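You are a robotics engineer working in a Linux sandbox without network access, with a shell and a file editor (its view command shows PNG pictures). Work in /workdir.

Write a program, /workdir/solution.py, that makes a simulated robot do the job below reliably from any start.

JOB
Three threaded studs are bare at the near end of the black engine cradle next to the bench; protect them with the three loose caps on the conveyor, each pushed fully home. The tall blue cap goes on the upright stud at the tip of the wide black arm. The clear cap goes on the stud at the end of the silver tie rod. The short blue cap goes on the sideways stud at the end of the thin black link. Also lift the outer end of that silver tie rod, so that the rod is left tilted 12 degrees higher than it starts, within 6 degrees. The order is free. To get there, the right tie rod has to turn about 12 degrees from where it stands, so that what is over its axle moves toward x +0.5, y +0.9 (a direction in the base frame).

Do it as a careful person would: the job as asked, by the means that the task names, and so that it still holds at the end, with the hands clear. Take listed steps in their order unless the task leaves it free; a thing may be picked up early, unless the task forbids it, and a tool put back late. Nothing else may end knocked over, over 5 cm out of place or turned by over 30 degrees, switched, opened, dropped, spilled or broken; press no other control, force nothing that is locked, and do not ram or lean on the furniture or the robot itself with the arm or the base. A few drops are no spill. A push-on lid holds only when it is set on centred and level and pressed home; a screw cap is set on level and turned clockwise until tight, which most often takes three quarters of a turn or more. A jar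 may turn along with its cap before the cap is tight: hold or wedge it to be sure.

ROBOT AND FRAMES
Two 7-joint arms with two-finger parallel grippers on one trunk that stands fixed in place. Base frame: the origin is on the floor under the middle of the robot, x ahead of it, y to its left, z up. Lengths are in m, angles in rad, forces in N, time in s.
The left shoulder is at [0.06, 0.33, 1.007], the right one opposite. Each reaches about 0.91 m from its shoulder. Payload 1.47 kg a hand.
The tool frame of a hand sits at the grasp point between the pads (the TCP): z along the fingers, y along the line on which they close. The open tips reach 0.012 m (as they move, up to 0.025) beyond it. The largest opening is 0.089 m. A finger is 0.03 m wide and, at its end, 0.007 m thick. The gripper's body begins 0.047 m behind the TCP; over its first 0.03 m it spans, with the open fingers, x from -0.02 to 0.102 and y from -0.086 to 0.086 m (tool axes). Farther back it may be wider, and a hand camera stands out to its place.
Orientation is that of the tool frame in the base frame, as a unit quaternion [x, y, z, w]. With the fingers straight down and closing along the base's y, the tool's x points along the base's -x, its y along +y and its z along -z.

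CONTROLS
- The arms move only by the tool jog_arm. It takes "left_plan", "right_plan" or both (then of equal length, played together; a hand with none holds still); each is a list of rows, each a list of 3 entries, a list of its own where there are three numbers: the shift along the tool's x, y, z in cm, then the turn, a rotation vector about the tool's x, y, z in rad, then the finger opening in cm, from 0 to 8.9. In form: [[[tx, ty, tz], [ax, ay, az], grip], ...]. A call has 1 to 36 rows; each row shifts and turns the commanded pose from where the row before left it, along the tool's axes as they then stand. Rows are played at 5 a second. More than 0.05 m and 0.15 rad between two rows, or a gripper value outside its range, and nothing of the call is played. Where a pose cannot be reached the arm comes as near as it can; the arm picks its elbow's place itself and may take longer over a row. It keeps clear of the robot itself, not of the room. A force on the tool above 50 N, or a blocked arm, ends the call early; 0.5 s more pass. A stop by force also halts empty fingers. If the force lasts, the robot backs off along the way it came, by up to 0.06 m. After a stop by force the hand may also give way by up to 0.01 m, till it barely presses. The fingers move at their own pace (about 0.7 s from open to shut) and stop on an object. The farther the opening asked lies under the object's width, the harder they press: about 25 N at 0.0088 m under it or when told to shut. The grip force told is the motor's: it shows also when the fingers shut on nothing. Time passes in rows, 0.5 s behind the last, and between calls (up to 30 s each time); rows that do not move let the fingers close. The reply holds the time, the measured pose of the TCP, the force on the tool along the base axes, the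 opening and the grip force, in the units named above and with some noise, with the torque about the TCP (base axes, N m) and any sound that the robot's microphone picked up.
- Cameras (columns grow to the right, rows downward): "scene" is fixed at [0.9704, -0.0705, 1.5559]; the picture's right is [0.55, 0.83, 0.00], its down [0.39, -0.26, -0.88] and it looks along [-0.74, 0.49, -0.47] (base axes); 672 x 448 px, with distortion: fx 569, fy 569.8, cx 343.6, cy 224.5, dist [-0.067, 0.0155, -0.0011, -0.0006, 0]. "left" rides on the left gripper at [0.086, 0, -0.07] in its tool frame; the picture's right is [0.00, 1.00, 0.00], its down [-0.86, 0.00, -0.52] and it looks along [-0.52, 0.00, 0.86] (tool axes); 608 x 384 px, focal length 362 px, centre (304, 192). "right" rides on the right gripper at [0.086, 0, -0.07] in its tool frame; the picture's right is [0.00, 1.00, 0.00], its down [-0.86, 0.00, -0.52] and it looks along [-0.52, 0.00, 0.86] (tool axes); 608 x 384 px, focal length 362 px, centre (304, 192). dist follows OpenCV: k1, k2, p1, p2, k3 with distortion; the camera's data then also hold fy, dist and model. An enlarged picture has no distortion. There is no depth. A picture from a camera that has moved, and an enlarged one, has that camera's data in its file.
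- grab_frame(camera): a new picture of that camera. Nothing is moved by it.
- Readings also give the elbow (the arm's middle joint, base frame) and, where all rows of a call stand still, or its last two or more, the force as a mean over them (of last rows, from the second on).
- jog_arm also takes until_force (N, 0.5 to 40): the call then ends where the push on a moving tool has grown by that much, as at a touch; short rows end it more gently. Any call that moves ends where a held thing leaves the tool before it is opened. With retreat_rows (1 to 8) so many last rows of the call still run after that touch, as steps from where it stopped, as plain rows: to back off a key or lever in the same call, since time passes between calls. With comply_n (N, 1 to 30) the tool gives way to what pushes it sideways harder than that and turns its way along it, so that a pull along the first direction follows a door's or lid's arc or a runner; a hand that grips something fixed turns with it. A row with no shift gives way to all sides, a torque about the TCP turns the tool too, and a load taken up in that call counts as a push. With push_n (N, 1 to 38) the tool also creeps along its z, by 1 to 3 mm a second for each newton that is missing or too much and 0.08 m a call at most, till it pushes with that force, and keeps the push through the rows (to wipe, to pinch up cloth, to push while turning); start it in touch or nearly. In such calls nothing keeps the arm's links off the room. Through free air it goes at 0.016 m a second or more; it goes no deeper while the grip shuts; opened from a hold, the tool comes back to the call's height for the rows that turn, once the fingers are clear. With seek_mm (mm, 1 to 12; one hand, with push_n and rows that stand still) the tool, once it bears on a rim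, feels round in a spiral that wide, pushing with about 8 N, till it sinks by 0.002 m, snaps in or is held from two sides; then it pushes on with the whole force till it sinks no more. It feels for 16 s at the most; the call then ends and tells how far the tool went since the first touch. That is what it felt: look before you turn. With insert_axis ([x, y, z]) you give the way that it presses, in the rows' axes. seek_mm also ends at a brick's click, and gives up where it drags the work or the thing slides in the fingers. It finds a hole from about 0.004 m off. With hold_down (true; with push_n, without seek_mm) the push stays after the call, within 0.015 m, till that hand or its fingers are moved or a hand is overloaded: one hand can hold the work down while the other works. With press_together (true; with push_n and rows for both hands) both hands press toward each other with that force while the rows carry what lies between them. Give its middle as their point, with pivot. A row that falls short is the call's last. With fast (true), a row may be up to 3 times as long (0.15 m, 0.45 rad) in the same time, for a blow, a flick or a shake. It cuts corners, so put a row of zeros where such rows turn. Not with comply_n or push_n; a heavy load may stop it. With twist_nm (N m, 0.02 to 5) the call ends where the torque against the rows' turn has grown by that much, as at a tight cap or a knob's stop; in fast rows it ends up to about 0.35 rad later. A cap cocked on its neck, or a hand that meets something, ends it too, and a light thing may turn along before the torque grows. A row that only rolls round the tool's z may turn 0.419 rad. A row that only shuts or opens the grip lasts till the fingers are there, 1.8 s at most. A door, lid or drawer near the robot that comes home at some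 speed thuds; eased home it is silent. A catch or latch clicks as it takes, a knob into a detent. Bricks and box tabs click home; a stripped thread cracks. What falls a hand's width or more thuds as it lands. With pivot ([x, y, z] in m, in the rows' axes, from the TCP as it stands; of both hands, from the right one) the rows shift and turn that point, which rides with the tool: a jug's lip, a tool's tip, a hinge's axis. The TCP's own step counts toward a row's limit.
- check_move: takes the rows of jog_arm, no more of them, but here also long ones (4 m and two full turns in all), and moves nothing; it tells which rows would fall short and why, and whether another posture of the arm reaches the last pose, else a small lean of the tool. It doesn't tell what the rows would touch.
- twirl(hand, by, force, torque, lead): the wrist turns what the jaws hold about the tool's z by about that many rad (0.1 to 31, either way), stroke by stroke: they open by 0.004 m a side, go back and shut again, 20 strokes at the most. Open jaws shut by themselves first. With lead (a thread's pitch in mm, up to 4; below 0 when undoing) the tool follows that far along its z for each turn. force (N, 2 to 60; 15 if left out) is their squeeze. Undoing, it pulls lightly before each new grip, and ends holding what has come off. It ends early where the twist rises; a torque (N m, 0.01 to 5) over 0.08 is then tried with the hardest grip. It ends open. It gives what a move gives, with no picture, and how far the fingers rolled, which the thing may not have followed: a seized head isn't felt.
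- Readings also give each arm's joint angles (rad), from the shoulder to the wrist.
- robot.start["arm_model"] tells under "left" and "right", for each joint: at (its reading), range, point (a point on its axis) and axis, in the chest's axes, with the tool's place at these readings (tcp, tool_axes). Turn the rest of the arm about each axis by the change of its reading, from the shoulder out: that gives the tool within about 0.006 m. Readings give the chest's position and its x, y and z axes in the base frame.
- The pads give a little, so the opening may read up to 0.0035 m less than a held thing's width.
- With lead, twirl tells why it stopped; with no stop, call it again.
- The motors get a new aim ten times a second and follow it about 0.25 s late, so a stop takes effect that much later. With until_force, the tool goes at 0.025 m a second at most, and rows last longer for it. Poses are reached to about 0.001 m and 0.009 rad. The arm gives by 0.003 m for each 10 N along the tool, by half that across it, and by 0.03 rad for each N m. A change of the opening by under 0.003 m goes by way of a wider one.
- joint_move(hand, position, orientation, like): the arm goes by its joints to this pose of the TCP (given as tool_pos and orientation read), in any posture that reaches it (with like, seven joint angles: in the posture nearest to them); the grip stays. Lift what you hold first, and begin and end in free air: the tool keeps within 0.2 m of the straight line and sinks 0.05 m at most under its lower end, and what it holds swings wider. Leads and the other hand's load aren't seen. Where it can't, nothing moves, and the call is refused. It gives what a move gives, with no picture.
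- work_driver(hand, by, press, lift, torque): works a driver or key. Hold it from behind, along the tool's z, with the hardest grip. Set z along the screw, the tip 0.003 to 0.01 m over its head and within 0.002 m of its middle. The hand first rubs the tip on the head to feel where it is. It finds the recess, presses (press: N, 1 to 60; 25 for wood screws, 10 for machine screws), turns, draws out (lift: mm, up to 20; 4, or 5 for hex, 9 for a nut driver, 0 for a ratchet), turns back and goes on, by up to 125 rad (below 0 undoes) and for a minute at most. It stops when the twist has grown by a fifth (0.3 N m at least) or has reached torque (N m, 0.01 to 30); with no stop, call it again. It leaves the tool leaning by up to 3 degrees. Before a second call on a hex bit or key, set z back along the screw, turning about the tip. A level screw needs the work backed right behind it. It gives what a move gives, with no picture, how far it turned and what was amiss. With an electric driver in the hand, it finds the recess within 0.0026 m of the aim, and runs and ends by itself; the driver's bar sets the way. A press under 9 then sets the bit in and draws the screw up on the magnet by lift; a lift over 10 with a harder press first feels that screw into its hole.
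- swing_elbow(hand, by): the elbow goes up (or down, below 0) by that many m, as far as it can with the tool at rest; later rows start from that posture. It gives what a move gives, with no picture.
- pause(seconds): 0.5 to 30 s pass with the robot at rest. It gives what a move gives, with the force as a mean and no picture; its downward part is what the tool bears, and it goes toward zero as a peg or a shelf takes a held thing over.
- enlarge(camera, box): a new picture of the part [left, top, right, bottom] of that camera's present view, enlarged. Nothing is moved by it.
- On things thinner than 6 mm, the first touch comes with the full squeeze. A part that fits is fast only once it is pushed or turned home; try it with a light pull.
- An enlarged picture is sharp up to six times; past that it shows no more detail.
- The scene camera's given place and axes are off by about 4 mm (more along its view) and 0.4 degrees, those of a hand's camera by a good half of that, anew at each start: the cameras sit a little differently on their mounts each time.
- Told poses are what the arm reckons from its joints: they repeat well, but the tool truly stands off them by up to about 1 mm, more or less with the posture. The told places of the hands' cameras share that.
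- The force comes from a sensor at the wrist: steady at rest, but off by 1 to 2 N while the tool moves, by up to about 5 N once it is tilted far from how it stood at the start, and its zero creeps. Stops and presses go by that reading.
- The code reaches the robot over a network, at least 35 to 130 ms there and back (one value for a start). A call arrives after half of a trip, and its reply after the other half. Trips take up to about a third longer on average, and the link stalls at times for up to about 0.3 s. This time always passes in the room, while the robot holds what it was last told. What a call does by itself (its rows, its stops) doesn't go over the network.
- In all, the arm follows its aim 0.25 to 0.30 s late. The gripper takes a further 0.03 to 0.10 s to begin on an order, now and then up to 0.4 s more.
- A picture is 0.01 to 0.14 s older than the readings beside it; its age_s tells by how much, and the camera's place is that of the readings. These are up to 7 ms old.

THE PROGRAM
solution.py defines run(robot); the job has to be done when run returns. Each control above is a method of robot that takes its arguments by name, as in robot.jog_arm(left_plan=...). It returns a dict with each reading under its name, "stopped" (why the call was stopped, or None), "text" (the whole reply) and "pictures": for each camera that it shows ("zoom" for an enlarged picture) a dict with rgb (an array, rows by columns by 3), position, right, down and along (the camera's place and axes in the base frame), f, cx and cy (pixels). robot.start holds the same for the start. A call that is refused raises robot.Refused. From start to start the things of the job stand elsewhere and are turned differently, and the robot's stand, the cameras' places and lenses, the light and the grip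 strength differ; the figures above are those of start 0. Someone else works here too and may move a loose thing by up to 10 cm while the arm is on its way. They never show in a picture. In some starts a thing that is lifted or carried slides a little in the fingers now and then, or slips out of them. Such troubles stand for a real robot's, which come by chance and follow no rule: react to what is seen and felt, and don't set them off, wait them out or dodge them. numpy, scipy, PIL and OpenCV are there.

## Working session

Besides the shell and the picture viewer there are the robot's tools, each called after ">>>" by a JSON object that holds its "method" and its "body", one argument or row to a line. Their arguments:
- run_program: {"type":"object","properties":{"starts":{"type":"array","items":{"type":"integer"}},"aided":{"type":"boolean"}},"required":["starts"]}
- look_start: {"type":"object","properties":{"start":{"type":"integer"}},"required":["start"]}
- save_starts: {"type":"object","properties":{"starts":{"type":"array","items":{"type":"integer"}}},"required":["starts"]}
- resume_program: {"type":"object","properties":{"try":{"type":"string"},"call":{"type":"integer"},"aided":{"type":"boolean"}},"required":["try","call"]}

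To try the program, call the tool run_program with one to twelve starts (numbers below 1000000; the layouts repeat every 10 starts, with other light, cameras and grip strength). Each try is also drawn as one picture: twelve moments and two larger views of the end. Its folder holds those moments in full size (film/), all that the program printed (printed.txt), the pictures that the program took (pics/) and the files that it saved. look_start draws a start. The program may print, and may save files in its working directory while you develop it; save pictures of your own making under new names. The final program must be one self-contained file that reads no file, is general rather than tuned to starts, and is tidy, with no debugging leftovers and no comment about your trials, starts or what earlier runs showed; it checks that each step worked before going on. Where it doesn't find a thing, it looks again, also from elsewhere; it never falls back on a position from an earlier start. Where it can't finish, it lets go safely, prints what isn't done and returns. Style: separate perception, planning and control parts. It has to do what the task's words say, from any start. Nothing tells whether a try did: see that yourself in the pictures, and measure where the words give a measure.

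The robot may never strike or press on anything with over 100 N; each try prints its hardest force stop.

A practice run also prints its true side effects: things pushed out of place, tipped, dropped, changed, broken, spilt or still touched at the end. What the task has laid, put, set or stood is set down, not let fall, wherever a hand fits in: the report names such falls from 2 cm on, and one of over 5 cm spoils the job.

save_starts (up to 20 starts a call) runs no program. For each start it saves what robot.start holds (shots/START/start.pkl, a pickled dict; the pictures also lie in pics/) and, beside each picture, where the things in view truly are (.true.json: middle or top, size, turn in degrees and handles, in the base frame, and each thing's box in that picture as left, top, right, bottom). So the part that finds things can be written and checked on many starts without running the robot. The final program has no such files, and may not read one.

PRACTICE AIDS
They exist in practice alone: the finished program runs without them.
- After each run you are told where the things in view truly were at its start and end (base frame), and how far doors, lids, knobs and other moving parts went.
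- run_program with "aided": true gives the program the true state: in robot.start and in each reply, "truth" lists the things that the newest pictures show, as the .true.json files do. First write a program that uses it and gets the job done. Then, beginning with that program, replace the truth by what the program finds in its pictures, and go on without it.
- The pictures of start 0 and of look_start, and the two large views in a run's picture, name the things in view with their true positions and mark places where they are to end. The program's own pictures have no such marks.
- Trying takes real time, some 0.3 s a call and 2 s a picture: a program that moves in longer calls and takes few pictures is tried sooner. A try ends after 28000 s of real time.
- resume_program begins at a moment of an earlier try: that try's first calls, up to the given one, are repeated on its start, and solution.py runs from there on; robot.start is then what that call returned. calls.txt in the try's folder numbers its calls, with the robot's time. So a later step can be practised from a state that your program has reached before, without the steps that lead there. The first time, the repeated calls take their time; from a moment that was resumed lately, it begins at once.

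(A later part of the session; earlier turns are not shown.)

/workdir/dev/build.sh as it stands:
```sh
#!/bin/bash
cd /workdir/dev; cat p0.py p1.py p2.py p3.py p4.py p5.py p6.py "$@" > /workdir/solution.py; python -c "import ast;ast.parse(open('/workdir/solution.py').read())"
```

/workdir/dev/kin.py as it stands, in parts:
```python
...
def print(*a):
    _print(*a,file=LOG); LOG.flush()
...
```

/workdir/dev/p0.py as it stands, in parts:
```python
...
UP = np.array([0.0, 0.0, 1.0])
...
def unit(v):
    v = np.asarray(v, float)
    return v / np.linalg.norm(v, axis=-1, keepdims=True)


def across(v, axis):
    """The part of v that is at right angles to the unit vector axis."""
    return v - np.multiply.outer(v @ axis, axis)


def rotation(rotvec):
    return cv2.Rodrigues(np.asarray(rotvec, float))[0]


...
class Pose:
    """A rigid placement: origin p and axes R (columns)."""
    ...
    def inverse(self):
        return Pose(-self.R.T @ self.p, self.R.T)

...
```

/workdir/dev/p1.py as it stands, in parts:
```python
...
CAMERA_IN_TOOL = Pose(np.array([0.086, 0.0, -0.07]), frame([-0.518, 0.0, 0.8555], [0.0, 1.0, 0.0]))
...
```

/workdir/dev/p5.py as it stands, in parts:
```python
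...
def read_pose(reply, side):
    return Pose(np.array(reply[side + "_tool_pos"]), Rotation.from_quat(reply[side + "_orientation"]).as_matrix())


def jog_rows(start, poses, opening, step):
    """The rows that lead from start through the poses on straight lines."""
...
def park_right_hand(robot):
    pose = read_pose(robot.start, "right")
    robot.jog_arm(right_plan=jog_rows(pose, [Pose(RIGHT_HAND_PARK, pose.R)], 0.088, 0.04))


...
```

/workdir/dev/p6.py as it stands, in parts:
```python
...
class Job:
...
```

```bash
cd /workdir; cat dev/p4.py dev/p5.py
```

```text
# ======================================================================================
# Planning
# ======================================================================================

STAND_OFF = 12 * MM     # between a cap's mouth and its stud's tip, where the two are lined up


class Setback(Exception):
    """A step could not be done, or did not come out as planned."""


class Kinematics:
    """The left arm's joints, from the robot's own model of them."""

    def __init__(self, start):
        model = start["arm_model"]["left"]
        chest = Pose(np.array(start["chest position"]), np.array(start["chest axes"]).T)
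        self.readings, self.limits = np.array(model["at"]), np.array(model["range"])
        self.points, self.axes = chest.apply(np.array(model["point"])), unit(model["axis"]) @ chest.R.T
        self.tool = chest @ Pose(np.array(model["tcp"]), rotation(rotvec(np.array(model["tool_axes"]).T)))
        self.shoulder = self.points[1]

    def forward(self, joints):
        """The tool's pose, and a point and the direction of each joint's axis."""
        chain, points, axes = Pose(), [], []
        for point, axis, angle in zip(self.points, self.axes, joints - self.readings):
            points.append(chain.apply(point))
            axes.append(chain.R @ axis)
            chain = chain @ Pose.turn(point, axis * angle)
        return chain @ self.tool, np.array(points), np.array(axes)

    def solve(self, pose, joints):
        """Joint angles that reach the pose, found from the given ones; None if there are none."""
        for _ in range(40):
            tool, points, axes = self.forward(joints)
            error = np.r_[pose.p - tool.p, 0.3 * rotvec(pose.R @ tool.R.T)]
            if np.linalg.norm(error) < 0.2 * MM:
                return joints
            jacobian = np.vstack([np.cross(axes, tool.p - points).T, 0.3 * axes.T])
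            step = jacobian.T @ np.linalg.solve(jacobian @ jacobian.T + 1e-4 * np.eye(6), error)
            step *= min(1.0, 0.4 / np.abs(step).max())
            joints = np.clip(joints + step, self.limits[:, 0] + 0.1, self.limits[:, 1] - 0.1)
        return None

    def posture(self, pose):
        """Joint angles that reach the pose with the elbow up and the wrist untwisted, or None."""
        offset = pose.p - self.shoulder
        seed = np.array([-np.arctan2(offset[1], offset[0]), -0.3, 0.0, 1.8, 0.0, 1.7, 0.0])
        seeds = [seed + roll * np.eye(7)[6] for roll in (-2.4, -1.2, 0.0, 1.2, 2.4)]
        seeds.sort(key=lambda s: np.linalg.norm(rotvec(pose.R @ self.forward(s)[0].R.T)))
        for seed in seeds[:2]:
            joints = self.solve(pose, seed)
            if joints is not None and abs(joints[6]) < 2.8 and abs(joints[4]) < 1.8 and joints[3] > 0.55:
                return joints
        return None

    def reaches(self, *poses):
        return all(self.posture(pose) is not None for pose in poses)


def backed(pose, distance):
    """The pose drawn back along the fingers."""
    return pose.shifted(-distance * pose.R[:, 2])


def plan_view(kinematics, target, azimuth, elevation, distance):
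    """A pose from which the camera looks at the target, with the fingers above its line of sight."""
    along = -direction(azimuth, elevation)
    for roll in np.radians([0, 30, -30, 60, -60, 90, -90]):
        down = rotation(along * roll) @ unit(across(UP, along))
        camera = Pose(target - along * distance, np.column_stack([np.cross(down, along), down, along]))
        pose = camera @ CAMERA_IN_TOOL.inverse()
        if kinematics.reaches(pose):
            return pose
    return None


def plan_raised(kinematics, pose, height):
    """The pose lifted to a height, and drawn toward the shoulder as far as reach demands."""
    raised = pose.shifted(UP * max(0.0, height - pose.p[2]))
    inward = unit(across(kinematics.shoulder - pose.p, UP))
    for distance in np.arange(0, 0.2, 0.02):
        if kinematics.reaches(raised.shifted(inward * distance)):
            return raised.shifted(inward * distance)
    raise Setback("the arm does not reach the height for travel")


def tool_pose(held, placed, camera_side):
    """The pose at which a cap, held so, lies as placed, with the camera toward a side of it."""
    return (Pose(placed.origin, frame(placed.axis, camera_side))
            @ Pose(held.origin, frame(held.axis, [1.0, 0.0, 0.0])).inverse())


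def clearance(pose, opening, points):
    """How near the hand comes to any of the points."""
    return min(block.moved(pose).distance(points).min() for block in hand_blocks(opening))


def plan_pick(kinematics, cradle, held, placed, neighbours):
    """A pose that takes or leaves a standing cap, with room for the hand on its way down."""
    obstacles = np.vstack([cradle.pose.apply(grid(*PALLET, 0.015)), *(solid.surface() for solid in neighbours)])
    upright = abs(held.axis[2]) > 0.9
    best_side = cradle.heading + (0.0 if upright else np.pi / 2)
    for swing in np.radians([0, 20, -20, 45, -45, 70, -70, 90, -90, 135, -135, 180]):
        pose = tool_pose(held, placed, direction(best_side + swing))
        descent = [pose.shifted(UP * height) for height in (0.0, 0.025, 0.05, 0.15)]
        if min(clearance(p, PICK_OPENING, obstacles) for p in descent) > 5 * MM and kinematics.reaches(*descent[::3]):
            return pose
    raise Setback("there is no room for the hand at the cap")


def plan_fitting(kinematics, cradle, cap, held):
    """The poses at which the held cap stands just off its stud, and at which it is home."""
    seated, stud = cradle.seated(cap), cradle.studs[cap.stud]
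    for swing in np.radians([0, 20, -20, 40, -40]):
        home = tool_pose(held, seated, rotation(stud.axis * swing) @ cradle.pose.R @ cap.camera_side)
        ready = home.shifted(stud.axis * (stud.shape.length + STAND_OFF))
        if kinematics.reaches(ready, home):
            return ready, home
    raise Setback("the arm does not reach the stud")


def plan_rod_grip(cradle, capped):
    """The pose that holds the rod near its outer end, leaning away from the link as far as a cap allows."""
    outward = -unit(across(cradle.rod.axis, UP))
    lean = (0.16 if capped else 0.27) - cradle.rod_lift
    return backed(Pose(cradle.rod.at(42 * MM), frame(-UP - outward * lean, outward)), 14 * MM)


# ======================================================================================
# Control
# ======================================================================================

ROWS_PER_CALL = 36
TOUCH = 2.5             # N: the growth of force that ends a careful move
STROKE = 18 * MM        # the last way of a cap onto a yielding stud
RIGHT_HAND_PARK = np.array([0.28, -0.15, 1.35])


def read_pose(reply, side):
    return Pose(np.array(reply[side + "_tool_pos"]), Rotation.from_quat(reply[side + "_orientation"]).as_matrix())


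def jog_rows(start, poses, opening, step):
    """The rows that lead from start through the poses on straight lines."""
    rows = []
    for pose in poses:
        shift, turn = pose.p - start.p, rotvec(start.R.T @ pose.R)
        count = max(1, int(np.ceil(max(np.linalg.norm(shift) / step, np.linalg.norm(turn) / 0.14))))
        for k in range(count):
            axes = start.R @ rotation(turn * k / count)
            rows.append([(100 * shift @ axes / count).tolist(), (turn / count).tolist(), 100 * opening])
        start = pose
    return rows


def park_right_hand(robot):
    pose = read_pose(robot.start, "right")
    robot.jog_arm(right_plan=jog_rows(pose, [Pose(RIGHT_HAND_PARK, pose.R)], 0.088, 0.04))


class Hand:
    """The left hand: its moves, its camera's pictures and its latest readings."""

    def __init__(self, robot, kinematics):
        self.robot, self.kinematics = robot, kinematics
        self.grip = WIDE_OPEN
        self.snapped = False    # whether a cap has been heard to snap on, and not to pop off since
        self.note(robot.start)
        self.aim = self.pose    # the commanded pose, from which rows count

    def note(self, reply):
        if "left_tool_pos" in reply:
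            self.pose = read_pose(reply, "left")
            self.force = np.array(reply["left_ft_force"])
            self.opening = reply["left_gripper_width"]
        heard = str(reply.get("heard", ""))
        if "snap" in heard or "pop" in heard:
            self.snapped = heard.rfind("snap") > heard.rfind("pop")
        return reply

    def call(self, control, **arguments):
        try:
            return self.note(getattr(self.robot, control)(**arguments))
        except self.robot.Refused as refusal:
            raise Setback(f"{control} was refused: {refusal}") from refusal

    def play(self, rows, **limits):
        """Play rows; tells whether they were stopped."""
        return any(self.call("jog_arm", left_plan=rows[k:k + ROWS_PER_CALL], **limits)["stopped"]
                   for k in range(0, len(rows), ROWS_PER_CALL))

    def move(self, *poses, step=0.04, slack=8 * MM):
        """Go through the poses on straight lines, and check that the tool arrives."""
        stopped = self.play(jog_rows(self.aim, poses, self.grip, step))
        self.arrive(poses[-1], stopped, slack)

    def swing(self, pose):
        """Go to a pose by the joints, into a posture that suits it."""
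        joints = self.kinematics.posture(pose)
        if joints is None:
            raise Setback("a pose is out of reach")
        reply = self.call("joint_move", hand="left", position=pose.p.tolist(), like=joints.tolist(),
                          orientation=Rotation.from_matrix(pose.R).as_quat().tolist())
        self.arrive(pose, reply["stopped"], 8 * MM)

    def arrive(self, pose, stopped, slack):
        if stopped or np.linalg.norm(self.pose.p - pose.p) > slack:
            self.aim = self.pose
            raise Setback("the hand did not get to where it was sent")
        self.aim = pose

    def settle(self, pose, step=0.02):
        """Go to a pose in free air, and take out what the arm misses it by."""
        self.move(pose, step=step)
        for _ in range(2):
            if np.linalg.norm(self.pose.p - pose.p) > MM:
                self.aim = self.pose
                self.move(pose)

    def feel(self, pose, step=5 * MM, force=TOUCH):
        """Go straight toward a pose, slowly; tells whether a touch ended the move."""
        way = pose.p - self.aim.p
        touched = self.play(jog_rows(self.aim, [pose], self.grip, step), until_force=force)
        self.aim = pose.shifted(unit(way) * ((self.pose.p - pose.p) @ unit(way))) if touched else pose
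        return touched

    def resting_force(self):
        self.call("pause", seconds=0.5)
        return self.force

        if opening != self.grip:
            self.grip = opening
            self.play(jog_rows(self.aim, [self.aim], opening, 1.0))

    def look(self, target=None, zoom=1.0):
        """A view from where the hand is: whole, or enlarged round a target."""
        picture = self.call("grab_frame", camera="left")["pictures"]["left"] if target is None else None
        if picture is None:
            lens = self.robot.start["pictures"]["left"]
            size = np.array(lens["rgb"].shape[1::-1])
            local = (self.pose @ CAMERA_IN_TOOL).inverse().apply(target)
            pixel = np.array([lens["cx"], lens["cy"]]) + lens["f"] * local[:2] / local[2]
            corner = np.clip(pixel - size / zoom / 2, 0, size - size / zoom)
            box = [int(round(edge)) for edge in (*corner, *(corner + size / zoom))]
            picture = self.call("enlarge", camera="left", box=box)["pictures"]["zoom"]
        return View(picture, [block.moved(self.pose) for block in finger_blocks(self.opening)])

    @property
    def holding(self):
        return self.grip == 0 and self.opening > 12 * MM


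def reach_carefully(hand, pose):
    """Go the last way to a pose; a real touch on the way is a setback."""
    free = hand.resting_force()
    for _ in range(4):
        if not hand.feel(pose, step=0.01, force=TOUCH + 1):
            return
        if np.linalg.norm(hand.resting_force() - free) > 1.5:
            break
    raise Setback("the hand met something on its way")


def push_home(hand, home, axis, yielding):
    """Slide the held cap down its stud and press it till it snaps on; tells whether it did.

    Where the cap catches, the sideways force shows which way the stud wants it to go.
    A yielding stud only sinks under a slow press, so its cap goes the last way in one stroke.
    """
    hand.snapped = False
    free = hand.resting_force()
    gap = STROKE if yielding else -4 * MM

    def load():
        force = hand.resting_force() - free
        return force @ axis, across(force, axis)

    for _ in range(10):
        touched = hand.feel(home.shifted(axis * gap))
        push, sideways = load()
        way_left = (hand.pose.p - home.p) @ axis
        if hand.snapped or not hand.holding:
            return hand.snapped
        if not touched or way_left < (STROKE + 4 * MM if yielding else 7 * MM):
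            break
        if np.linalg.norm(sideways) > 0.4:
            correction = unit(sideways) * (1.5 if way_left > 15 * MM else 0.7) * MM
            home = home.shifted(correction)
            hand.move(hand.aim.shifted(axis * 3 * MM), hand.aim.shifted(axis * 3 * MM + correction))
        elif push > 1.5:
            return False
    else:
        return False

    if yielding:
        hand.move(home.shifted(-axis * 3.5 * MM), slack=0.02)
        hand.resting_force()
        return hand.snapped
    for _ in range(12):
        hand.move(hand.aim.shifted((sideways * 0.12 - axis * 1.2) * MM), slack=0.02)
        push, sideways = load()
        if hand.snapped or push > 15 or not hand.holding:
            break
    return hand.snapped


def turn_rod(hand, cradle, angle):
    """Turn the gripped rod about its hinge, making up for what the arm gives; returns the turn made."""
    grip, start = hand.aim, hand.pose.p
    asked = made = 0.0
    for _ in range(5):
        further = np.clip(asked + angle - made, angle - np.radians(6), angle + np.radians(6))
        hand.move(*(cradle.rod_turn(a) @ grip for a in np.linspace(asked, further, 4)[1:]), step=4 * MM, slack=0.03)
        asked, made = further, cradle.hinge_angle(start, hand.pose.p)
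        if abs(angle - made) < np.radians(0.4) or np.linalg.norm(hand.force) > 30:
            break
    return made
```

```bash
cd /workdir; cat dev/p6.py; cat dev/dbg.py; cat dev/x2.py; cat dev/st.py dev/brief.sh
```

```text
# ======================================================================================
# The job
# ======================================================================================

TRIES = 3
ROD_STEP = SimpleNamespace(name="lifting the tie rod")
ROD_LIFT = np.radians(12)
ROD_MARGIN = np.radians(4)          # the rod is left within this of the asked lift
ROD_SINKING = np.radians(1)         # pressing its cap on lowers the rod by about this much
HOME_GAP = 3 * MM                   # a cap that is seen farther than this from its seat isn't home

# Where the search begins: the middle of the left arm's reach beside it, then the room around.
CRADLE_AREAS = [np.array([0.42 + x, 0.61 + y, 0.99]) for x, y in [(0, 0), (0, -0.15), (0.1, 0), (-0.1, 0.1)]]
# The conveyor runs out from under the cradle's pallet: corners of the room over it, in the cradle's frame.
CONVEYOR = (np.array([-0.37, -0.50, -0.29]), np.array([-0.12, -0.06, -0.21]))

# Views as azimuth and elevation (degrees, in the cradle's axes where it is known) and distance.
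CRADLE_VIEWS = [(-110, 55, 0.48), (50, 75, 0.42)]
CONVEYOR_VIEWS = [[(0, 45, 0.33), (-50, 55, 0.36), (40, 70, 0.36)],
                  [(-20, 60, 0.45), (-80, 65, 0.42), (20, 50, 0.4)]]
STUD_VIEWS = {"arm": [(-120, 35, 0.24), (150, 38, 0.24)],
              "rod": [(-10, 52, 0.28), (100, 62, 0.28), (160, 45, 0.28)],
              "link": [(-15, 55, 0.27), (-150, 55, 0.25), (-90, 60, 0.25)]}


class Job:
    def __init__(self, robot):
        self.kinematics = Kinematics(robot.start)
        self.hand = Hand(robot, self.kinematics)
        self.camera = Camera()
        self.cradle = None
        self.loose = {}         # cap: where it was last seen standing
        self.fitted = set()     # the caps that have been let go on their studs
        self.handled = set()    # the caps that may be anywhere, because the hand has gone for them
        self.taken_from = {}    # cap: where it stood when it was picked
        self.carried = None     # the cap in the hand
        self.held = None        # how that lies in the tool's frame
        self.undone = [TALL, ROD_STEP, CLEAR, SHORT]

    # ---- Getting about and looking ----

    def travel(self, pose):
        """Go to a pose: up, across and down, at a height that clears what lies between."""
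        cradle = self.cradle.pose if self.cradle else None
        if cradle is None:
            height = max(area[2] for area in CRADLE_AREAS) + FREE_HEIGHT + 0.05
        elif max(cradle.inverse().apply(p)[1] for p in (self.hand.aim.p, pose.p)) > PALLET[0][1] - 0.02:
            height = cradle.p[2] + FREE_HEIGHT
        else:
            height = cradle.p[2] - 0.02
        above = plan_raised(self.kinematics, pose, height)
        if self.hand.aim.p[2] < height - 0.005:
            self.hand.move(plan_raised(self.kinematics, self.hand.aim, height))
        self.hand.swing(above)
        if np.linalg.norm(above.p - pose.p) > 1e-6:
            self.hand.move(pose)

    def views(self, target, stations, zoom=1.0):
        """Views of a target from those of the stations that the arm reaches."""
        self.hand.set_grip(WIDE_OPEN)
        heading = self.cradle.heading if self.cradle else 0.0
        views = []
        for azimuth, elevation, distance in stations:
            pose = plan_view(self.kinematics, target, heading + np.radians(azimuth), np.radians(elevation), distance)
            if pose:
                self.travel(pose)
                views.append(self.hand.look(target if zoom > 1 else None, zoom))
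        return views

    def stud_views(self, name, zoom, count=3):
        return self.views(self.cradle.studs[name].at(0.025), STUD_VIEWS[name][:count], zoom)

    def find_cradle(self):
        for area in CRADLE_AREAS + CRADLE_AREAS[:1]:
            self.cradle = None
            views = self.views(area, CRADLE_VIEWS)
            self.cradle = locate_cradle(self.camera, views, area) if len(views) > 1 else None
            if self.cradle:
                self.cradle = measure_cradle(self.camera, self.cradle, {n: self.stud_views(n, 2.3) for n in STUDS})
            if self.cradle:
                return
        raise Setback("the cradle was not found")

    def find_caps(self, wanted):
        """Look over the conveyor for the caps that aren't on their studs, till the wanted one is seen."""
        corners = self.cradle.pose.apply(grid(*CONVEYOR, 0.04))
        middle = self.cradle.pose.apply(np.mean(CONVEYOR, 0) + [0.0, 0.05, 0.035])
        for stations in CONVEYOR_VIEWS:
            views = self.views(middle, stations)
            found = {cap: locate_standing_cap(self.camera, cap, views, corners.min(0), corners.max(0))
                     for cap in CAPS if cap not in self.fitted}
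            self.loose = {cap: solid for cap, solid in found.items() if solid}
            if wanted in self.loose:
                return
        raise Setback("it was not found")

    def look_at_rod(self):
        for count in (2, 3):
            if measure_rod(self.camera, self.cradle, self.stud_views("rod", 1.8, count),
                           CLEAR if CLEAR in self.fitted else None):
                return
        raise Setback("the tie rod was not seen")

    def look_at_stud(self, cap):
        """The cap, if it is seen on its stud."""
        for count in (2, 3):
            views = self.stud_views(cap.stud, 1.8, count)
            if cap.stud == "rod" and not measure_rod(self.camera, self.cradle, views, cap):
                measure_rod(self.camera, self.cradle, views)
            solid = locate_cap_on_stud(self.camera, cap, self.cradle, views)
            if solid or cap not in self.fitted:
                return solid
        self.fitted.discard(cap)
        return None

    def look_at_held(self, cap):
        """Update how the cap lies in the fingers."""
        for zoom in (1.25, 1.05):
            if not self.hand.holding:
                raise Setback("it has slipped out of the fingers")
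            view = self.hand.look(self.held.moved(self.hand.pose).centre, zoom)
            held = measure_held_cap(self.camera, cap, self.held, self.hand.pose, view)
            if held:
                self.held = held
                return True
        return False

    # ---- The caps ----

    def neighbours(self, cap):
        return [solid for other, solid in self.loose.items() if other is not cap]

    def pick(self, cap):
        """Take a standing cap by its flange, after a last look at it from close above."""
        hand, hold = self.hand, cap.hold
        for _ in range(TRIES):
            if cap not in self.loose:
                self.find_caps(cap)
            pose = plan_pick(self.kinematics, self.cradle, hold, self.loose[cap], self.neighbours(cap))
            hand.set_grip(PICK_OPENING)
            self.travel(pose.shifted(UP * 0.06))
            solid = self.loose.pop(cap)
            solid = confirm_cap(self.camera, cap, solid, hand.look(solid.centre, 1.6))
            if solid:
                break
        else:
            raise Setback("it is not where it was seen")
        pose = plan_pick(self.kinematics, self.cradle, hold, solid, self.neighbours(cap))
        hand.settle(pose.shifted(UP * 0.04))
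        self.grasp(cap, solid, pose)
        self.taken_from[cap] = solid
        hand.move(pose.shifted(UP * 0.06), step=0.02)

    def grasp(self, cap, solid, pose):
        hand = self.hand
        reach_carefully(hand, pose)
        hand.set_grip(0.0)
        if abs(hand.opening - 2 * cap.shape.corners[-1, 1]) > 5 * MM:
            raise Setback("the fingers did not close on its flange")
        self.carried, self.held = cap, solid.moved(hand.pose.inverse())

    def put_back(self, cap):
        """Stand the held cap where it was taken from."""
        pose = plan_pick(self.kinematics, self.cradle, self.held, self.taken_from[cap], self.neighbours(cap))
        self.travel(pose.shifted(UP * 0.05))
        self.look_at_held(cap)
        pose = plan_pick(self.kinematics, self.cradle, self.held, self.taken_from[cap], self.neighbours(cap))
        self.hand.settle(pose.shifted(UP * 0.02))
        self.hand.feel(pose.shifted(-UP * 3 * MM), step=3 * MM)
        self.let_go(UP)

    def let_go(self, way=None):
        """Open the fingers and draw them off, along themselves unless a way is given."""
        self.hand.set_grip(PICK_OPENING)
        self.carried = None
        aim = self.hand.aim
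        self.hand.move(backed(aim, 0.05) if way is None else aim.shifted(way * 0.06), step=0.02, slack=0.02)

    def line_up(self, cap):
        """Bring the held cap's mouth just off its stud; gives the pose at which it is home."""
        hand, axis = self.hand, self.cradle.studs[cap.stud].axis
        for _ in range(5):
            before = self.held
            seen = self.look_at_held(cap)
            ready, home = plan_fitting(self.kinematics, self.cradle, cap, self.held)
            if angle_between(self.held.axis, cap.hold.axis) > np.radians(25):
                raise Setback("it has turned too far in the fingers")
            if np.linalg.norm(hand.pose.p - ready.p) > 0.05:
                self.travel(ready)
                continue
            hand.settle(ready)
            if seen and np.linalg.norm(across(self.held.origin - before.origin, before.axis)) < 1.5 * MM:
                break
        return home

    def regrip(self, cap, solid):
        """Take hold of a cap that sits on its stud; gives the pose at which it is home."""
        hand, stud = self.hand, self.cradle.studs[cap.stud]
        _, home = plan_fitting(self.kinematics, self.cradle, cap, cap.hold)
        pose = tool_pose(cap.hold, solid, home.R[:, 0])
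        hand.set_grip(PICK_OPENING)
        self.travel(backed(pose, 0.05))
        self.grasp(cap, solid, pose)
        return home

    def cap_stud(self, cap):
        """Push a cap home on its stud and let go of it."""
        hand, yielding = self.hand, cap.stud == "rod"
        on_stud = self.look_at_stud(cap) if cap in self.handled else None
        self.fitted.discard(cap)
        if yielding and not on_stud and self.cradle.rod_lift < ROD_LIFT - ROD_MARGIN / 2:
            self.lift_rod()
        self.handled.add(cap)
        home = self.regrip(cap, on_stud) if on_stud else self.pick(cap)
        for _ in range(1 if yielding else TRIES):
            home = home or self.line_up(cap)
            stud = self.cradle.studs[cap.stud]
            if push_home(hand, home, stud.axis, yielding):
                self.fitted.add(cap)
                self.let_go()
                return
            if not hand.holding:
                raise Setback("it has slipped out of the fingers")
            hand.move(home.shifted(stud.axis * (stud.shape.length + STAND_OFF)), step=0.01, slack=0.02)
            home = None
        raise Setback("it did not snap on")

    # ---- The tie rod ----

    def lift_rod(self):
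        """Turn the rod about its hinge till it stands as high as is asked."""
        hand, cradle = self.hand, self.cradle
        capped = CLEAR in self.fitted
        for _ in range(TRIES):
            self.look_at_rod()
            angle = ROD_LIFT + (0.0 if capped else ROD_SINKING) - cradle.rod_lift
            if abs(angle) < np.radians(1.5):
                return
            grip = plan_rod_grip(cradle, capped)
            hand.set_grip(PICK_OPENING)
            self.travel(backed(grip, 0.09))
            hand.settle(backed(grip, 0.04))
            reach_carefully(hand, grip)
            hand.set_grip(0.0)
            if abs(hand.opening - 2 * cradle.rod.shape.width) > 4 * MM:
                raise Setback("the fingers did not close on it")
            cradle.move_rod(cradle.rod_turn(turn_rod(hand, cradle, angle)))
            self.let_go()
        raise Setback("it does not stay where it is put")

    # ---- The whole ----

    def recover(self):
        """Empty the hand after a setback: a cap goes back to its place, anything else is let go."""
        cap = self.carried
        if cap and self.hand.holding and cap in self.taken_from:
            self.put_back(cap)
        elif self.hand.grip < WIDE_OPEN:
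            self.let_go()

    def attempt(self, step):
        for _ in range(TRIES):
            try:
                return self.lift_rod() if step is ROD_STEP else self.cap_stud(step)
            except Setback as setback:
                print(f"{step.name}: {setback}")
                self.recover()

    def inspect(self):
        """Look at all the work; gives the steps that aren't done."""
        undone = []
        for cap in CAPS:
            solid = self.look_at_stud(cap)
            gap = (solid.origin - self.cradle.studs[cap.stud].origin) @ solid.axis if solid else np.inf
            if gap > HOME_GAP or cap not in self.fitted:
                undone.append(cap)
        if abs(self.cradle.rod_lift - ROD_LIFT) > ROD_MARGIN:
            undone.append(ROD_STEP)
        return undone

    def work(self):
        self.find_cradle()
        for _ in range(TRIES):
            for step in self.undone:
                self.attempt(step)
            self.undone = self.inspect()
            if not self.undone:
                break

    def withdraw(self):
        """Leave the hand open, well clear of the work."""
        self.recover()
        if self.cradle:
            rest = self.cradle.pose.apply(np.array([-0.2, -0.25, FREE_HEIGHT + 0.03]))
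            self.travel(Pose(rest, frame(-UP, [1.0, 0.0, 0.0])))


def run(robot):
    park_right_hand(robot)
    job = Job(robot)
    for stage in (job.work, job.withdraw):
        try:
            stage()
        except Setback as setback:
            print(f"stopped: {setback}")
    if job.undone:
        print("not done:", ", ".join(step.name for step in job.undone))
    else:
        print(f"done: three caps are home, and the tie rod is {np.degrees(job.cradle.rod_lift):.1f} degrees higher")


# ---- dev logging ----
import time as _time, pickle as _pickle, functools as _ft
np.set_printoptions(precision=4, suppress=True, linewidth=200)
_LOG = open('log.txt', 'w'); _N = [0, 0.0]; _VIEWS = []
def _log(*a):
    print(*a, file=_LOG); _LOG.flush()
_call = Hand.call
def _call2(self, control, **kw):
    rep = _call(self, control, **kw); _N[0] += 1; _N[1] = rep.get('t', _N[1])
    if control in ('jog_arm', 'joint_move', 'pause'):
        tr = [t['name'][0]+str(t['centre']).replace(' ','')+str(t.get('tilt')) if 'cap' in t['name'] else t['now'] for t in rep.get('truth', []) if 'cap' in t['name'] or t['name'] == 'right tie rod']
        _log(f"  {_N[0]+1} t{_N[1]} {control[:5]}{len(kw.get('left_plan', []))}{'u' if 'until_force' in kw else ''}", self.pose.p, 'F', self.force, 'w', self.opening,
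             np.round(rep['left_joint angles'], 1) if control == 'joint_move' else '', rep.get('heard', ''), (rep['stopped'] or '')[:60], *tr)
    else:
        _log(f"  {_N[0]+1} t{_N[1]} {control}", rep.get('heard', ''))
    return rep
Hand.call = _call2
_look = Hand.look
def _look2(self, *a, **k):
    v = _look(self, *a, **k); v.n = _N[0] + 1; v.tool = self.pose; v.opening = self.opening; return v
Hand.look = _look2
_fit = Camera.fit; _FITS = []
def _fit2(self, bodies, *a, **k):
    r = _fit(self, bodies, *a, **k)
    for b in bodies: _FITS.append((b, self.mount))
    return r
Camera.fit = _fit2
def _show(x):
    if isinstance(x, Solid): return f"{x.origin} {x.axis.round(3)}"
    if isinstance(x, Cradle): return f"{x.pose.p} {np.degrees(x.heading):.2f} " + ' '.join(_show(s) for s in x.studs.values())
    return str(x)
_REC = []
def _wrap(name):
    f = globals()[name]
    def g(*a, **k):
        _FITS.clear(); t0 = _time.time(); r = f(*a, **k)
        cap = next((x.name for x in a if isinstance(x, Cap)), '')
        cr = next((x for x in a if isinstance(x, Cradle)), None)
        _log('SEE', name, cap, _show(r), 'sup', [round(b.support, 2) for b, _ in _FITS], f"lift {np.degrees(cr.rod_lift):.1f}" if cr else '', f"{_time.time()-t0:.1f}s")
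        if name == 'measure_cradle': _log('    mount', a[0].mount.p * 1000, np.degrees(rotvec(a[0].mount.R)))
        fits = _FITS if name == 'measure_cradle' else sorted(_FITS, key=lambda x: -x[0].support)[:1]
        for b, m in fits:
            for v in b.views:
                c = v.told @ m
                _REC.append((name, cap, v.n, v.project(c, b.outline(v, c.p)[0])[0].astype(np.float32), b.support, (v.tool.p, v.tool.R, v.opening, m.p, m.R)))
        _pickle.dump(_REC, open('fits.pkl', 'wb'))
        return r
    globals()[name] = g
for _n in [n for n in list(globals()) if n.startswith(('locate_', 'measure_', 'confirm_'))]: _wrap(_n)
def _wrapm(name):
    f = getattr(Job, name)
    def g(self, *a, **k):
        _log('JOB', name, *[getattr(x, 'name', '') for x in a])
        try: return f(self, *a, **k)
        except Setback as e:
            _log('SETBACK', name, e); raise
    setattr(Job, name, g)
for _n in vars(Job).copy():
    if not _n.startswith('_') and callable(getattr(Job, _n)) and _n not in ('travel', 'views', 'stud_views', 'neighbours', 'look_at_held'): _wrapm(_n)
def run(robot):
    park_right_hand(robot); job=Job(robot)
    STUD_VIEWS['arm']+=[(20,80,.25),(20,105,.25),(-100,85,.25)]
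    STUD_VIEWS['rod']+=[(38,95,.28)]
    STUD_VIEWS['link']+=[(60,95,.27)]
    Job.stud_views=lambda self,name,zoom: self.views(self.cradle.studs[name].at(0.025), STUD_VIEWS[name], zoom)
    job.find_cradle()
import sys,re,numpy as np
for d in sys.argv[1:]:
    L=open(d+'/log.txt').read().splitlines()
    last={}
    for l in L:
        for m in re.finditer(r'\b([stb])\[([-\d.,]+)\](\d+)',l): last[m[1]]=m[2]+'/'+m[3]
    sup={}
    for l in L:
        if l.startswith('SEE'):
            n=l.split()[1]; s=eval(re.search(r'sup (\[.*?\])',l)[1])
            if not s: continue
            v=min(s) if n=='measure_cradle' else max(s)
            k=n.replace('measure_','m').replace('locate_','l').replace('_cap','')[:7]
            sup[k]=min(sup.get(k,9),v)
    held=[]
    for l in L:
        m=re.match(r'SEE measure_held_cap (\w+).*?\[(.*?)\] \[(.*?)\]',l)
        if m:
            a=np.array(m[3].split(),float); held.append(m[1][0]+str(round(np.degrees(np.arctan2(a[0],-a[2])-(0.87 if m[1]=='short' else 0)))))
    ev=[l[8:60] for l in L if l.startswith('SETBACK')]+[w for l in L for w in ('thud','pop') if w in l]+[l[4:40] for l in L if l.startswith('SEE') and ' None ' in l]
    print(d[5:],'snaps',sum('snap' in l and not l.startswith('SET') for l in L),last.get('s',''),' '.join(f'{k}{v:.2f}'.replace('0.','.') for k,v in sup.items()),' '.join(held),ev or '')
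#!/bin/bash
for d in "$@"; do echo "== $d"; grep -E "^(SEE|SETBACK)|snap|pop|thud|stopped" $d/log.txt | sed -e 's/SEE //; s/ \+/ /g; s/stopped in row/STOP/; s/(left hand): the force on the tool changed.*//' | cut -c1-${W:-170}; done
```

```bash
cd /workdir; cat dev/h2.py; cat dev/h3.py; cat dev/h1.py; cat dev/a1.py; cat dev/ov.py; cat dev/mont.py
```

```text
exec(open('/workdir/dev/h1.py').read())
import time
rng=np.random.default_rng(0); res={c.name:[] for c in CAPS}
for d in sorted(glob.glob('/workdir/runs/01[34]_*')):
  for cap,n,v,cam,tool,before,line in records(d,'measure_held_cap'):
    if not any(k in cap.name for k in sys.argv[1].split(',')): continue
    c,tilt=truth(cap,before)
    if cap is not SHORT and c[1]<0.4: continue
    for k in range(2):
        h=cap.hold
        if k: h=h.moved(Pose.turn(h.tip,np.array([0,1,0])*rng.choice([-1,1])*rng.uniform(.07,.25))).shifted(np.array([rng.uniform(-.004,.004),0,rng.uniform(-.006,.003)]))
        r=measure_held_cap(cam,cap,h,tool,v)
        if r is None: print(d[-11:],n,k,'None'); continue
        w=r.moved(tool); e=np.degrees(np.arccos(w.axis[2]))-tilt; dc=(w.centre-c)*1000
        res[cap.name].append(np.r_[e,dc])
        if abs(e)>2.5 or np.abs(across(dc,w.axis)).max()>2.5: print(d[-11:],cap.name,n,k,round(e,1),dc.round(1))
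for k,v in res.items():
    if v: print(k,len(v),np.mean(v,0).round(2),np.std(v,0).round(2))
exec(open('/workdir/dev/h1.py').read())
rng=np.random.default_rng(1); N=0; bad=0
for d in sorted(glob.glob('/workdir/runs/01[34]_*')):
  for cap,n,v,cam,tool,before,line in records(d,'measure_held_cap'):
    c,tilt=truth(cap,before)
    if cap is not SHORT or c[1]<0.45: continue
    for k in range(3):
        h=cap.hold
        h=h.moved(Pose.turn(h.tip,np.array([0,1,0])*rng.choice([-1,1])*rng.uniform(.07,.3))).shifted(np.array([rng.uniform(-.005,.005),0,rng.uniform(-.006,.004)]))
        es=[]; N+=1
        for it in range(3):
            h=measure_held_cap(cam,cap,h,tool,v); w=h.moved(tool); e=np.degrees(np.arccos(w.axis[2]))-tilt; es.append((round(float(e),1),round(float(-1000*(w.centre-c)@w.axis))))
            if abs(e)<3: break
        if len(es)>1: print(d[-11:],n,es); bad+=1
print(N,bad)
import sys,pickle,glob,os,re,json
sys.path.insert(0,'/workdir/dev')
src=''.join(open(f'/workdir/dev/p{i}.py').read() for i in range(7)); exec(src)
np.set_printoptions(precision=4,suppress=True,linewidth=170)
def records(d,name):
    R=pickle.load(open(d+'/fits.pkl','rb'))
    pics=sorted((p for p in glob.glob(d+'/pics/*.png') if not os.path.basename(p).startswith('000')),key=lambda p:int(os.path.basename(p).split('_')[0]))
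    L=open(d+'/log.txt').read().splitlines()
    ns=[int(l.split()[0]) for l in L if re.match(r'\s+\d+ t\S+ (enlarge|grab_frame)',l)]
    m=dict(zip(ns,pics))
    for nm,cap,n,px,sup,(p,Rm,op,mp,mR) in R:
        if nm!=name: continue
        pic=json.load(open(m[n][:-3]+'json')); pic['rgb']=cv2.imread(m[n])[...,::-1]
        cam=Camera(); cam.mount=Pose(mp,mR); tool=Pose(p,Rm)
        i=next(k for k,l in enumerate(L) if re.match(rf'\s+{n} t',l))
        yield next((c for c in CAPS if c.name==cap),None),n,View(pic,[b.moved(tool) for b in finger_blocks(op)]),cam,tool,L[:i],L[i+1]
def truth(cap,before):
    k={'tall':'b','clea':'t','shor':'s'}[cap.name[:4]]
    for l in before[::-1]:
        m=re.search(rf'\b{k}\[([-\d.,]+)\](\d+)',l)
        if m: return np.array(m[1].split(','),float),int(m[2])
exec(open('/workdir/dev/h1.py').read())
# alignment errors at the ready pose, split into stud error and in-hand error (mm; along tool x, y, z)
def nums(s): return [np.array(x.split(),float) for x in re.findall(r'\[([-\d. ]+)\]',s)]
for d in sorted(glob.glob('/workdir/runs/01[345]_*')):
    L=open(d+'/log.txt').read().splitlines(); dy=-.05 if d[-1] in '67' else 0
    i=next(k for k,l in enumerate(L) if 'measure_cradle' in l); v=nums(L[i]); mount=nums(L[i+1])
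    T=np.array([[.575,.533,1.027],[.414,.607,.945],[.279,.696,.991]])+[0,dy,0]
    e=[(v[1+2*k]-T[k])*1000 for k in range(3)]
    out={}
    for cap,n,view,cam,tool,before,line in records(d,'measure_held_cap'):
        c,tilt=truth(cap,before)
        if c[1]<.45+dy or cap.name in out: continue
        o,a=nums(line)[:2]; s=Solid(cap.shape,o,unit(a)).moved(tool)
        out[cap.name]=((s.centre-c)@tool.R*1000).round(1),round(o[1]*1000,1)
    f=lambda x:' '.join(f'{y:4.1f}' for y in x)
    print(d[-8:].replace('_','').rjust(8),'|'.join(f(x) for x in e),'|| held',' | '.join(f(x)+f' y{y:4.1f}' for x,y in list(out.values())[:2]),'|| m',f(mount[0]),f(mount[1]))
import sys,pickle,cv2,glob,numpy as np,os,re
# ov.py run name-filter cap-filter : draws the recorded fits over the pictures
d,nf,cf=sys.argv[1:4]; sel=slice(*[int(x) if x else None for x in (sys.argv[4] if len(sys.argv)>4 else ':').split(':')])
R=pickle.load(open(d+'/fits.pkl','rb'))
pics=sorted(p for p in glob.glob(d+'/pics/*.png') if not os.path.basename(p).startswith('000'))
ns=[int(l.split()[0]) for l in open(d+'/log.txt') if re.match(r'\s+\d+ t\S+ (enlarge|grab_frame)',l)]
m=dict(zip(ns,pics)); out=[]
for name,cap,n,px,sup,_ in [r for r in R if nf in r[0] and cf in r[1]][sel]:
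    im=cv2.imread(m[n]); s=608/im.shape[1]; im=cv2.resize(im,None,fx=s,fy=s)
    for x,y in px*s: cv2.circle(im,(int(round(x)),int(round(y))),1,(0,0,255),-1)
    cv2.putText(im,f'{n} {os.path.basename(m[n])} {sup:.2f}',(4,14),0,.5,(0,255,255)); out.append(cv2.resize(im,(608,384)))
while len(out)%2: out.append(out[0]*0)
cv2.imwrite('/tmp/m.png',np.vstack([np.hstack(out[i:i+2]) for i in range(0,len(out),2)]))
import sys,cv2,numpy as np
out=sys.argv[1]; cols=int(sys.argv[2]); sc=float(sys.argv[3]); fs=sys.argv[4:]
ims=[cv2.imread(f) for f in fs]
w=int(608*sc);h=int(384*sc)
T=[]
for f,i in zip(fs,ims):
    s=min(w/i.shape[1],h/i.shape[0]); r=cv2.resize(i,None,fx=s,fy=s,interpolation=cv2.INTER_AREA)
    t=np.zeros((h,w,3),np.uint8); r=r[:h,:w]; t[:r.shape[0],:r.shape[1]]=r
    pp=f.split('/'); lab=(pp[-3]+' ' if len(pp)>2 else '')+pp[-1][:-4]
    cv2.putText(t,lab,(3,12),0,0.4,(0,255,255),1); T.append(t)
while len(T)%cols: T.append(np.zeros((h,w,3),np.uint8))
cv2.imwrite(out,np.vstack([np.hstack(T[i:i+cols]) for i in range(0,len(T),cols)]))
```

View /workdir/start0/pics/000_scene.png

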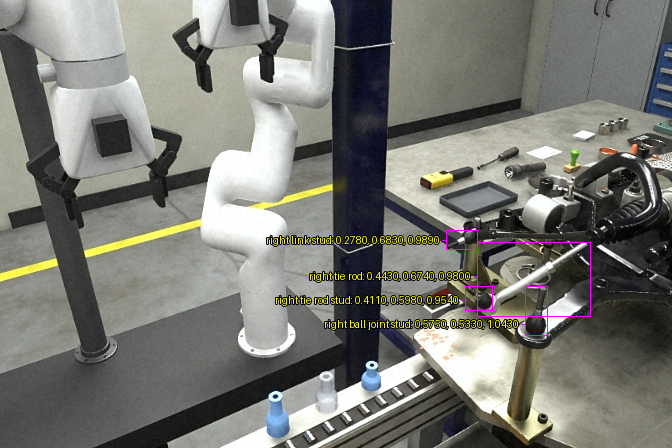

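```bash
cd /workdir; cat > dev/x3.py <<'EOF'
def run(robot):
    park_right_hand(robot); job=Job(robot); k=job.kinematics
    for eye,tgt in [((0.55,0.15,1.35),(0.1,0.65,1.45)),((0.55,0.35,1.3),(0.05,0.62,1.4)),((0.3,0.2,1.3),(0.15,0.7,1.5))]:
        eye,tgt=np.array(eye),np.array(tgt); along=unit(tgt-eye)
        for roll in np.radians([0,180,90,-90,45,-45,135,-135]):
            down=rotation(along*roll)@unit(across(-UP,along))
            pose=Pose(eye,np.column_stack([np.cross(down,along),down,along]))@CAMERA_IN_TOOL.inverse()
            try:
                r=robot.joint_move(hand='left',position=pose.p.tolist(),orientation=Rotation.from_matrix(pose.R).as_quat().tolist())
            except robot.Refused as e:
                print('ref',e); continue
            print(r['stopped'],r['left_tool_pos'],roll); robot.grab_frame(camera='left'); break
EOF
dev/build.sh dbg.py x3.py
```

```text
(no output)
```

>>> {"method": "run_program", "body": {
  "starts": [7],
  "aided": true
}}

```text
start 7: the program ran to its end; ended at 3 s after 25 calls; force stops 0; side effects: none; picture: runs/017_start7/film.png
truly, at the start (base frame, m): right ball joint stud middle [0.575, 0.483, 1.043], turned to -0.0 degrees (shut -180.0, open 180.0); right tie rod stud middle [0.411, 0.548, 0.954], turned to 0.0 degrees (shut -180.0, open 180.0); right link stud middle [0.278, 0.633, 0.989], turned to 0.0 degrees (shut -180.0, open 180.0); right tie rod middle [0.443, 0.624, 0.98], turned to -0.1 degrees (shut 0.0, open 20.0); right stabiliser link middle [0.398, 0.654, 1.046], turned to -0.0 degrees (shut 0.0, open 70.0)
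truly, at the end (base frame, m): right ball joint stud middle [0.575, 0.483, 1.043], turned to -0.0 degrees (shut -180.0, open 180.0); right tie rod stud middle [0.411, 0.548, 0.954], turned to 0.0 degrees (shut -180.0, open 180.0); right link stud middle [0.278, 0.633, 0.989], turned to 0.0 degrees (shut -180.0, open 180.0); right tie rod middle [0.443, 0.624, 0.98], turned to -0.1 degrees (shut 0.0, open 20.0); right stabiliser link middle [0.398, 0.654, 1.046], turned to -0.0 degrees (shut 0.0, open 70.0)
truly, parts that move: right ball joint stud turns from -180 (shut) to 180 (open) degrees: -0 at the start, -0 to -0 on the way, -0 at the end; right tie rod stud turns from -180 (shut) to 180 (open) degrees: 0 at the start, 0 to 0 on the way, 0 at the end; right link stud turns from -180 (shut) to 180 (open) degrees: 0 at the start, 0 to 0 on the way, 0 at the end; right tie rod turns from 0 (shut) to 20 (open) degrees: -0.1 at the start, -0.1 to -0.1 on the way, -0.1 at the end; right stabiliser link turns from 0 (shut) to 70 (open) degrees: -0 at the start, -0 to -0 on the way, -0 at the end
ref it found no way there; nothing moved
ref it found no way there; nothing moved
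ref it found no way there; nothing moved
ref it found no way there; nothing moved
ref it found no way there; nothing moved
ref it found no way there; nothing moved
ref it found no way there; nothing moved
ref it found no way there; nothing moved
ref it found no way there; nothing moved
ref it found no way there; nothing moved
ref it found no way there; nothing moved
ref it found no way there; nothing moved
ref it found no way there; nothing moved
ref it found no way there; nothing moved
ref it found no way there; nothing moved
ref it found no way there; nothing moved
ref it found no way there; nothing moved
ref it found no way there; nothing moved
ref it found no way there; nothing moved
ref it found no way there; nothing moved
ref it found no way there; nothing moved
ref it found no way there; nothing moved
ref it found no way there; nothing moved
ref it found no way there; nothing moved
```

```bash
cd /workdir; cat > dev/x3.py <<'EOF'
def run(robot):
    park_right_hand(robot)
    r=robot.pause(seconds=0.5)
    for p,tgt in [((0.45,0.0,1.3),(0.15,0.65,1.35)),((0.6,0.05,1.25),(0.15,0.65,1.4))]:
        pose=read_pose(r,'right'); p=np.array(p); along=unit(np.array(tgt)-p)
        down=unit(across(UP,along))
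        R=(Pose(p,np.column_stack([np.cross(down,along),down,along]))@CAMERA_IN_TOOL.inverse()).R
        rows=jog_rows(pose,[Pose(p,R)],0.088,0.04)
        r=robot.jog_arm(right_plan=rows[:36]); print(len(rows),r['stopped'],r['right_tool_pos']); robot.grab_frame(camera='right')
EOF
dev/build.sh dbg.py x3.py
```

```text
(no output)
```

>>> {"method": "run_program", "body": {
  "starts": [7]
}}

```text
start 7: the program ran to its end; ended at 7 s after 6 calls; force stops 0; side effects: none; picture: runs/018_start7/film.png
truly, at the start (base frame, m): right ball joint stud middle [0.575, 0.483, 1.043], turned to -0.0 degrees (shut -180.0, open 180.0); right tie rod stud middle [0.411, 0.548, 0.954], turned to 0.0 degrees (shut -180.0, open 180.0); right link stud middle [0.278, 0.633, 0.989], turned to 0.0 degrees (shut -180.0, open 180.0); right tie rod middle [0.443, 0.624, 0.98], turned to -0.1 degrees (shut 0.0, open 20.0); right stabiliser link middle [0.398, 0.654, 1.046], turned to -0.0 degrees (shut 0.0, open 70.0)
truly, at the end (base frame, m): right ball joint stud middle [0.575, 0.483, 1.043], turned to -0.0 degrees (shut -180.0, open 180.0); right tie rod stud middle [0.411, 0.548, 0.954], turned to 0.0 degrees (shut -180.0, open 180.0); right link stud middle [0.278, 0.633, 0.989], turned to 0.0 degrees (shut -180.0, open 180.0); right tie rod middle [0.443, 0.624, 0.98], turned to -0.1 degrees (shut 0.0, open 20.0); right stabiliser link middle [0.398, 0.654, 1.046], turned to -0.0 degrees (shut 0.0, open 70.0)
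truly, parts that move: right ball joint stud turns from -180 (shut) to 180 (open) degrees: -0 at the start, -0 to -0 on the way, -0 at the end; right tie rod stud turns from -180 (shut) to 180 (open) degrees: 0 at the start, 0 to 0 on the way, 0 at the end; right link stud turns from -180 (shut) to 180 (open) degrees: 0 at the start, 0 to 0 on the way, 0 at the end; right tie rod turns from 0 (shut) to 20 (open) degrees: -0.1 at the start, -0.1 to -0.1 on the way, -0.1 at the end; right stabiliser link turns from 0 (shut) to 70 (open) degrees: -0 at the start, -0 to -0 on the way, -0 at the end
16 None [0.4171, -0.028, 1.3092]
6 None [0.4171, -0.0276, 1.3085]
```

```bash
cd /workdir; ls runs/018_start7/pics; python dev/mont.py /tmp/m.png 2 1 $(ls runs/018_start7/pics/*right.png | tail -2)
```

```text
000_left.json
000_left.png
000_right.json
000_right.png
000_scene.json
000_scene.png
005_right.json
005_right.png
007_right.json
007_right.png
```

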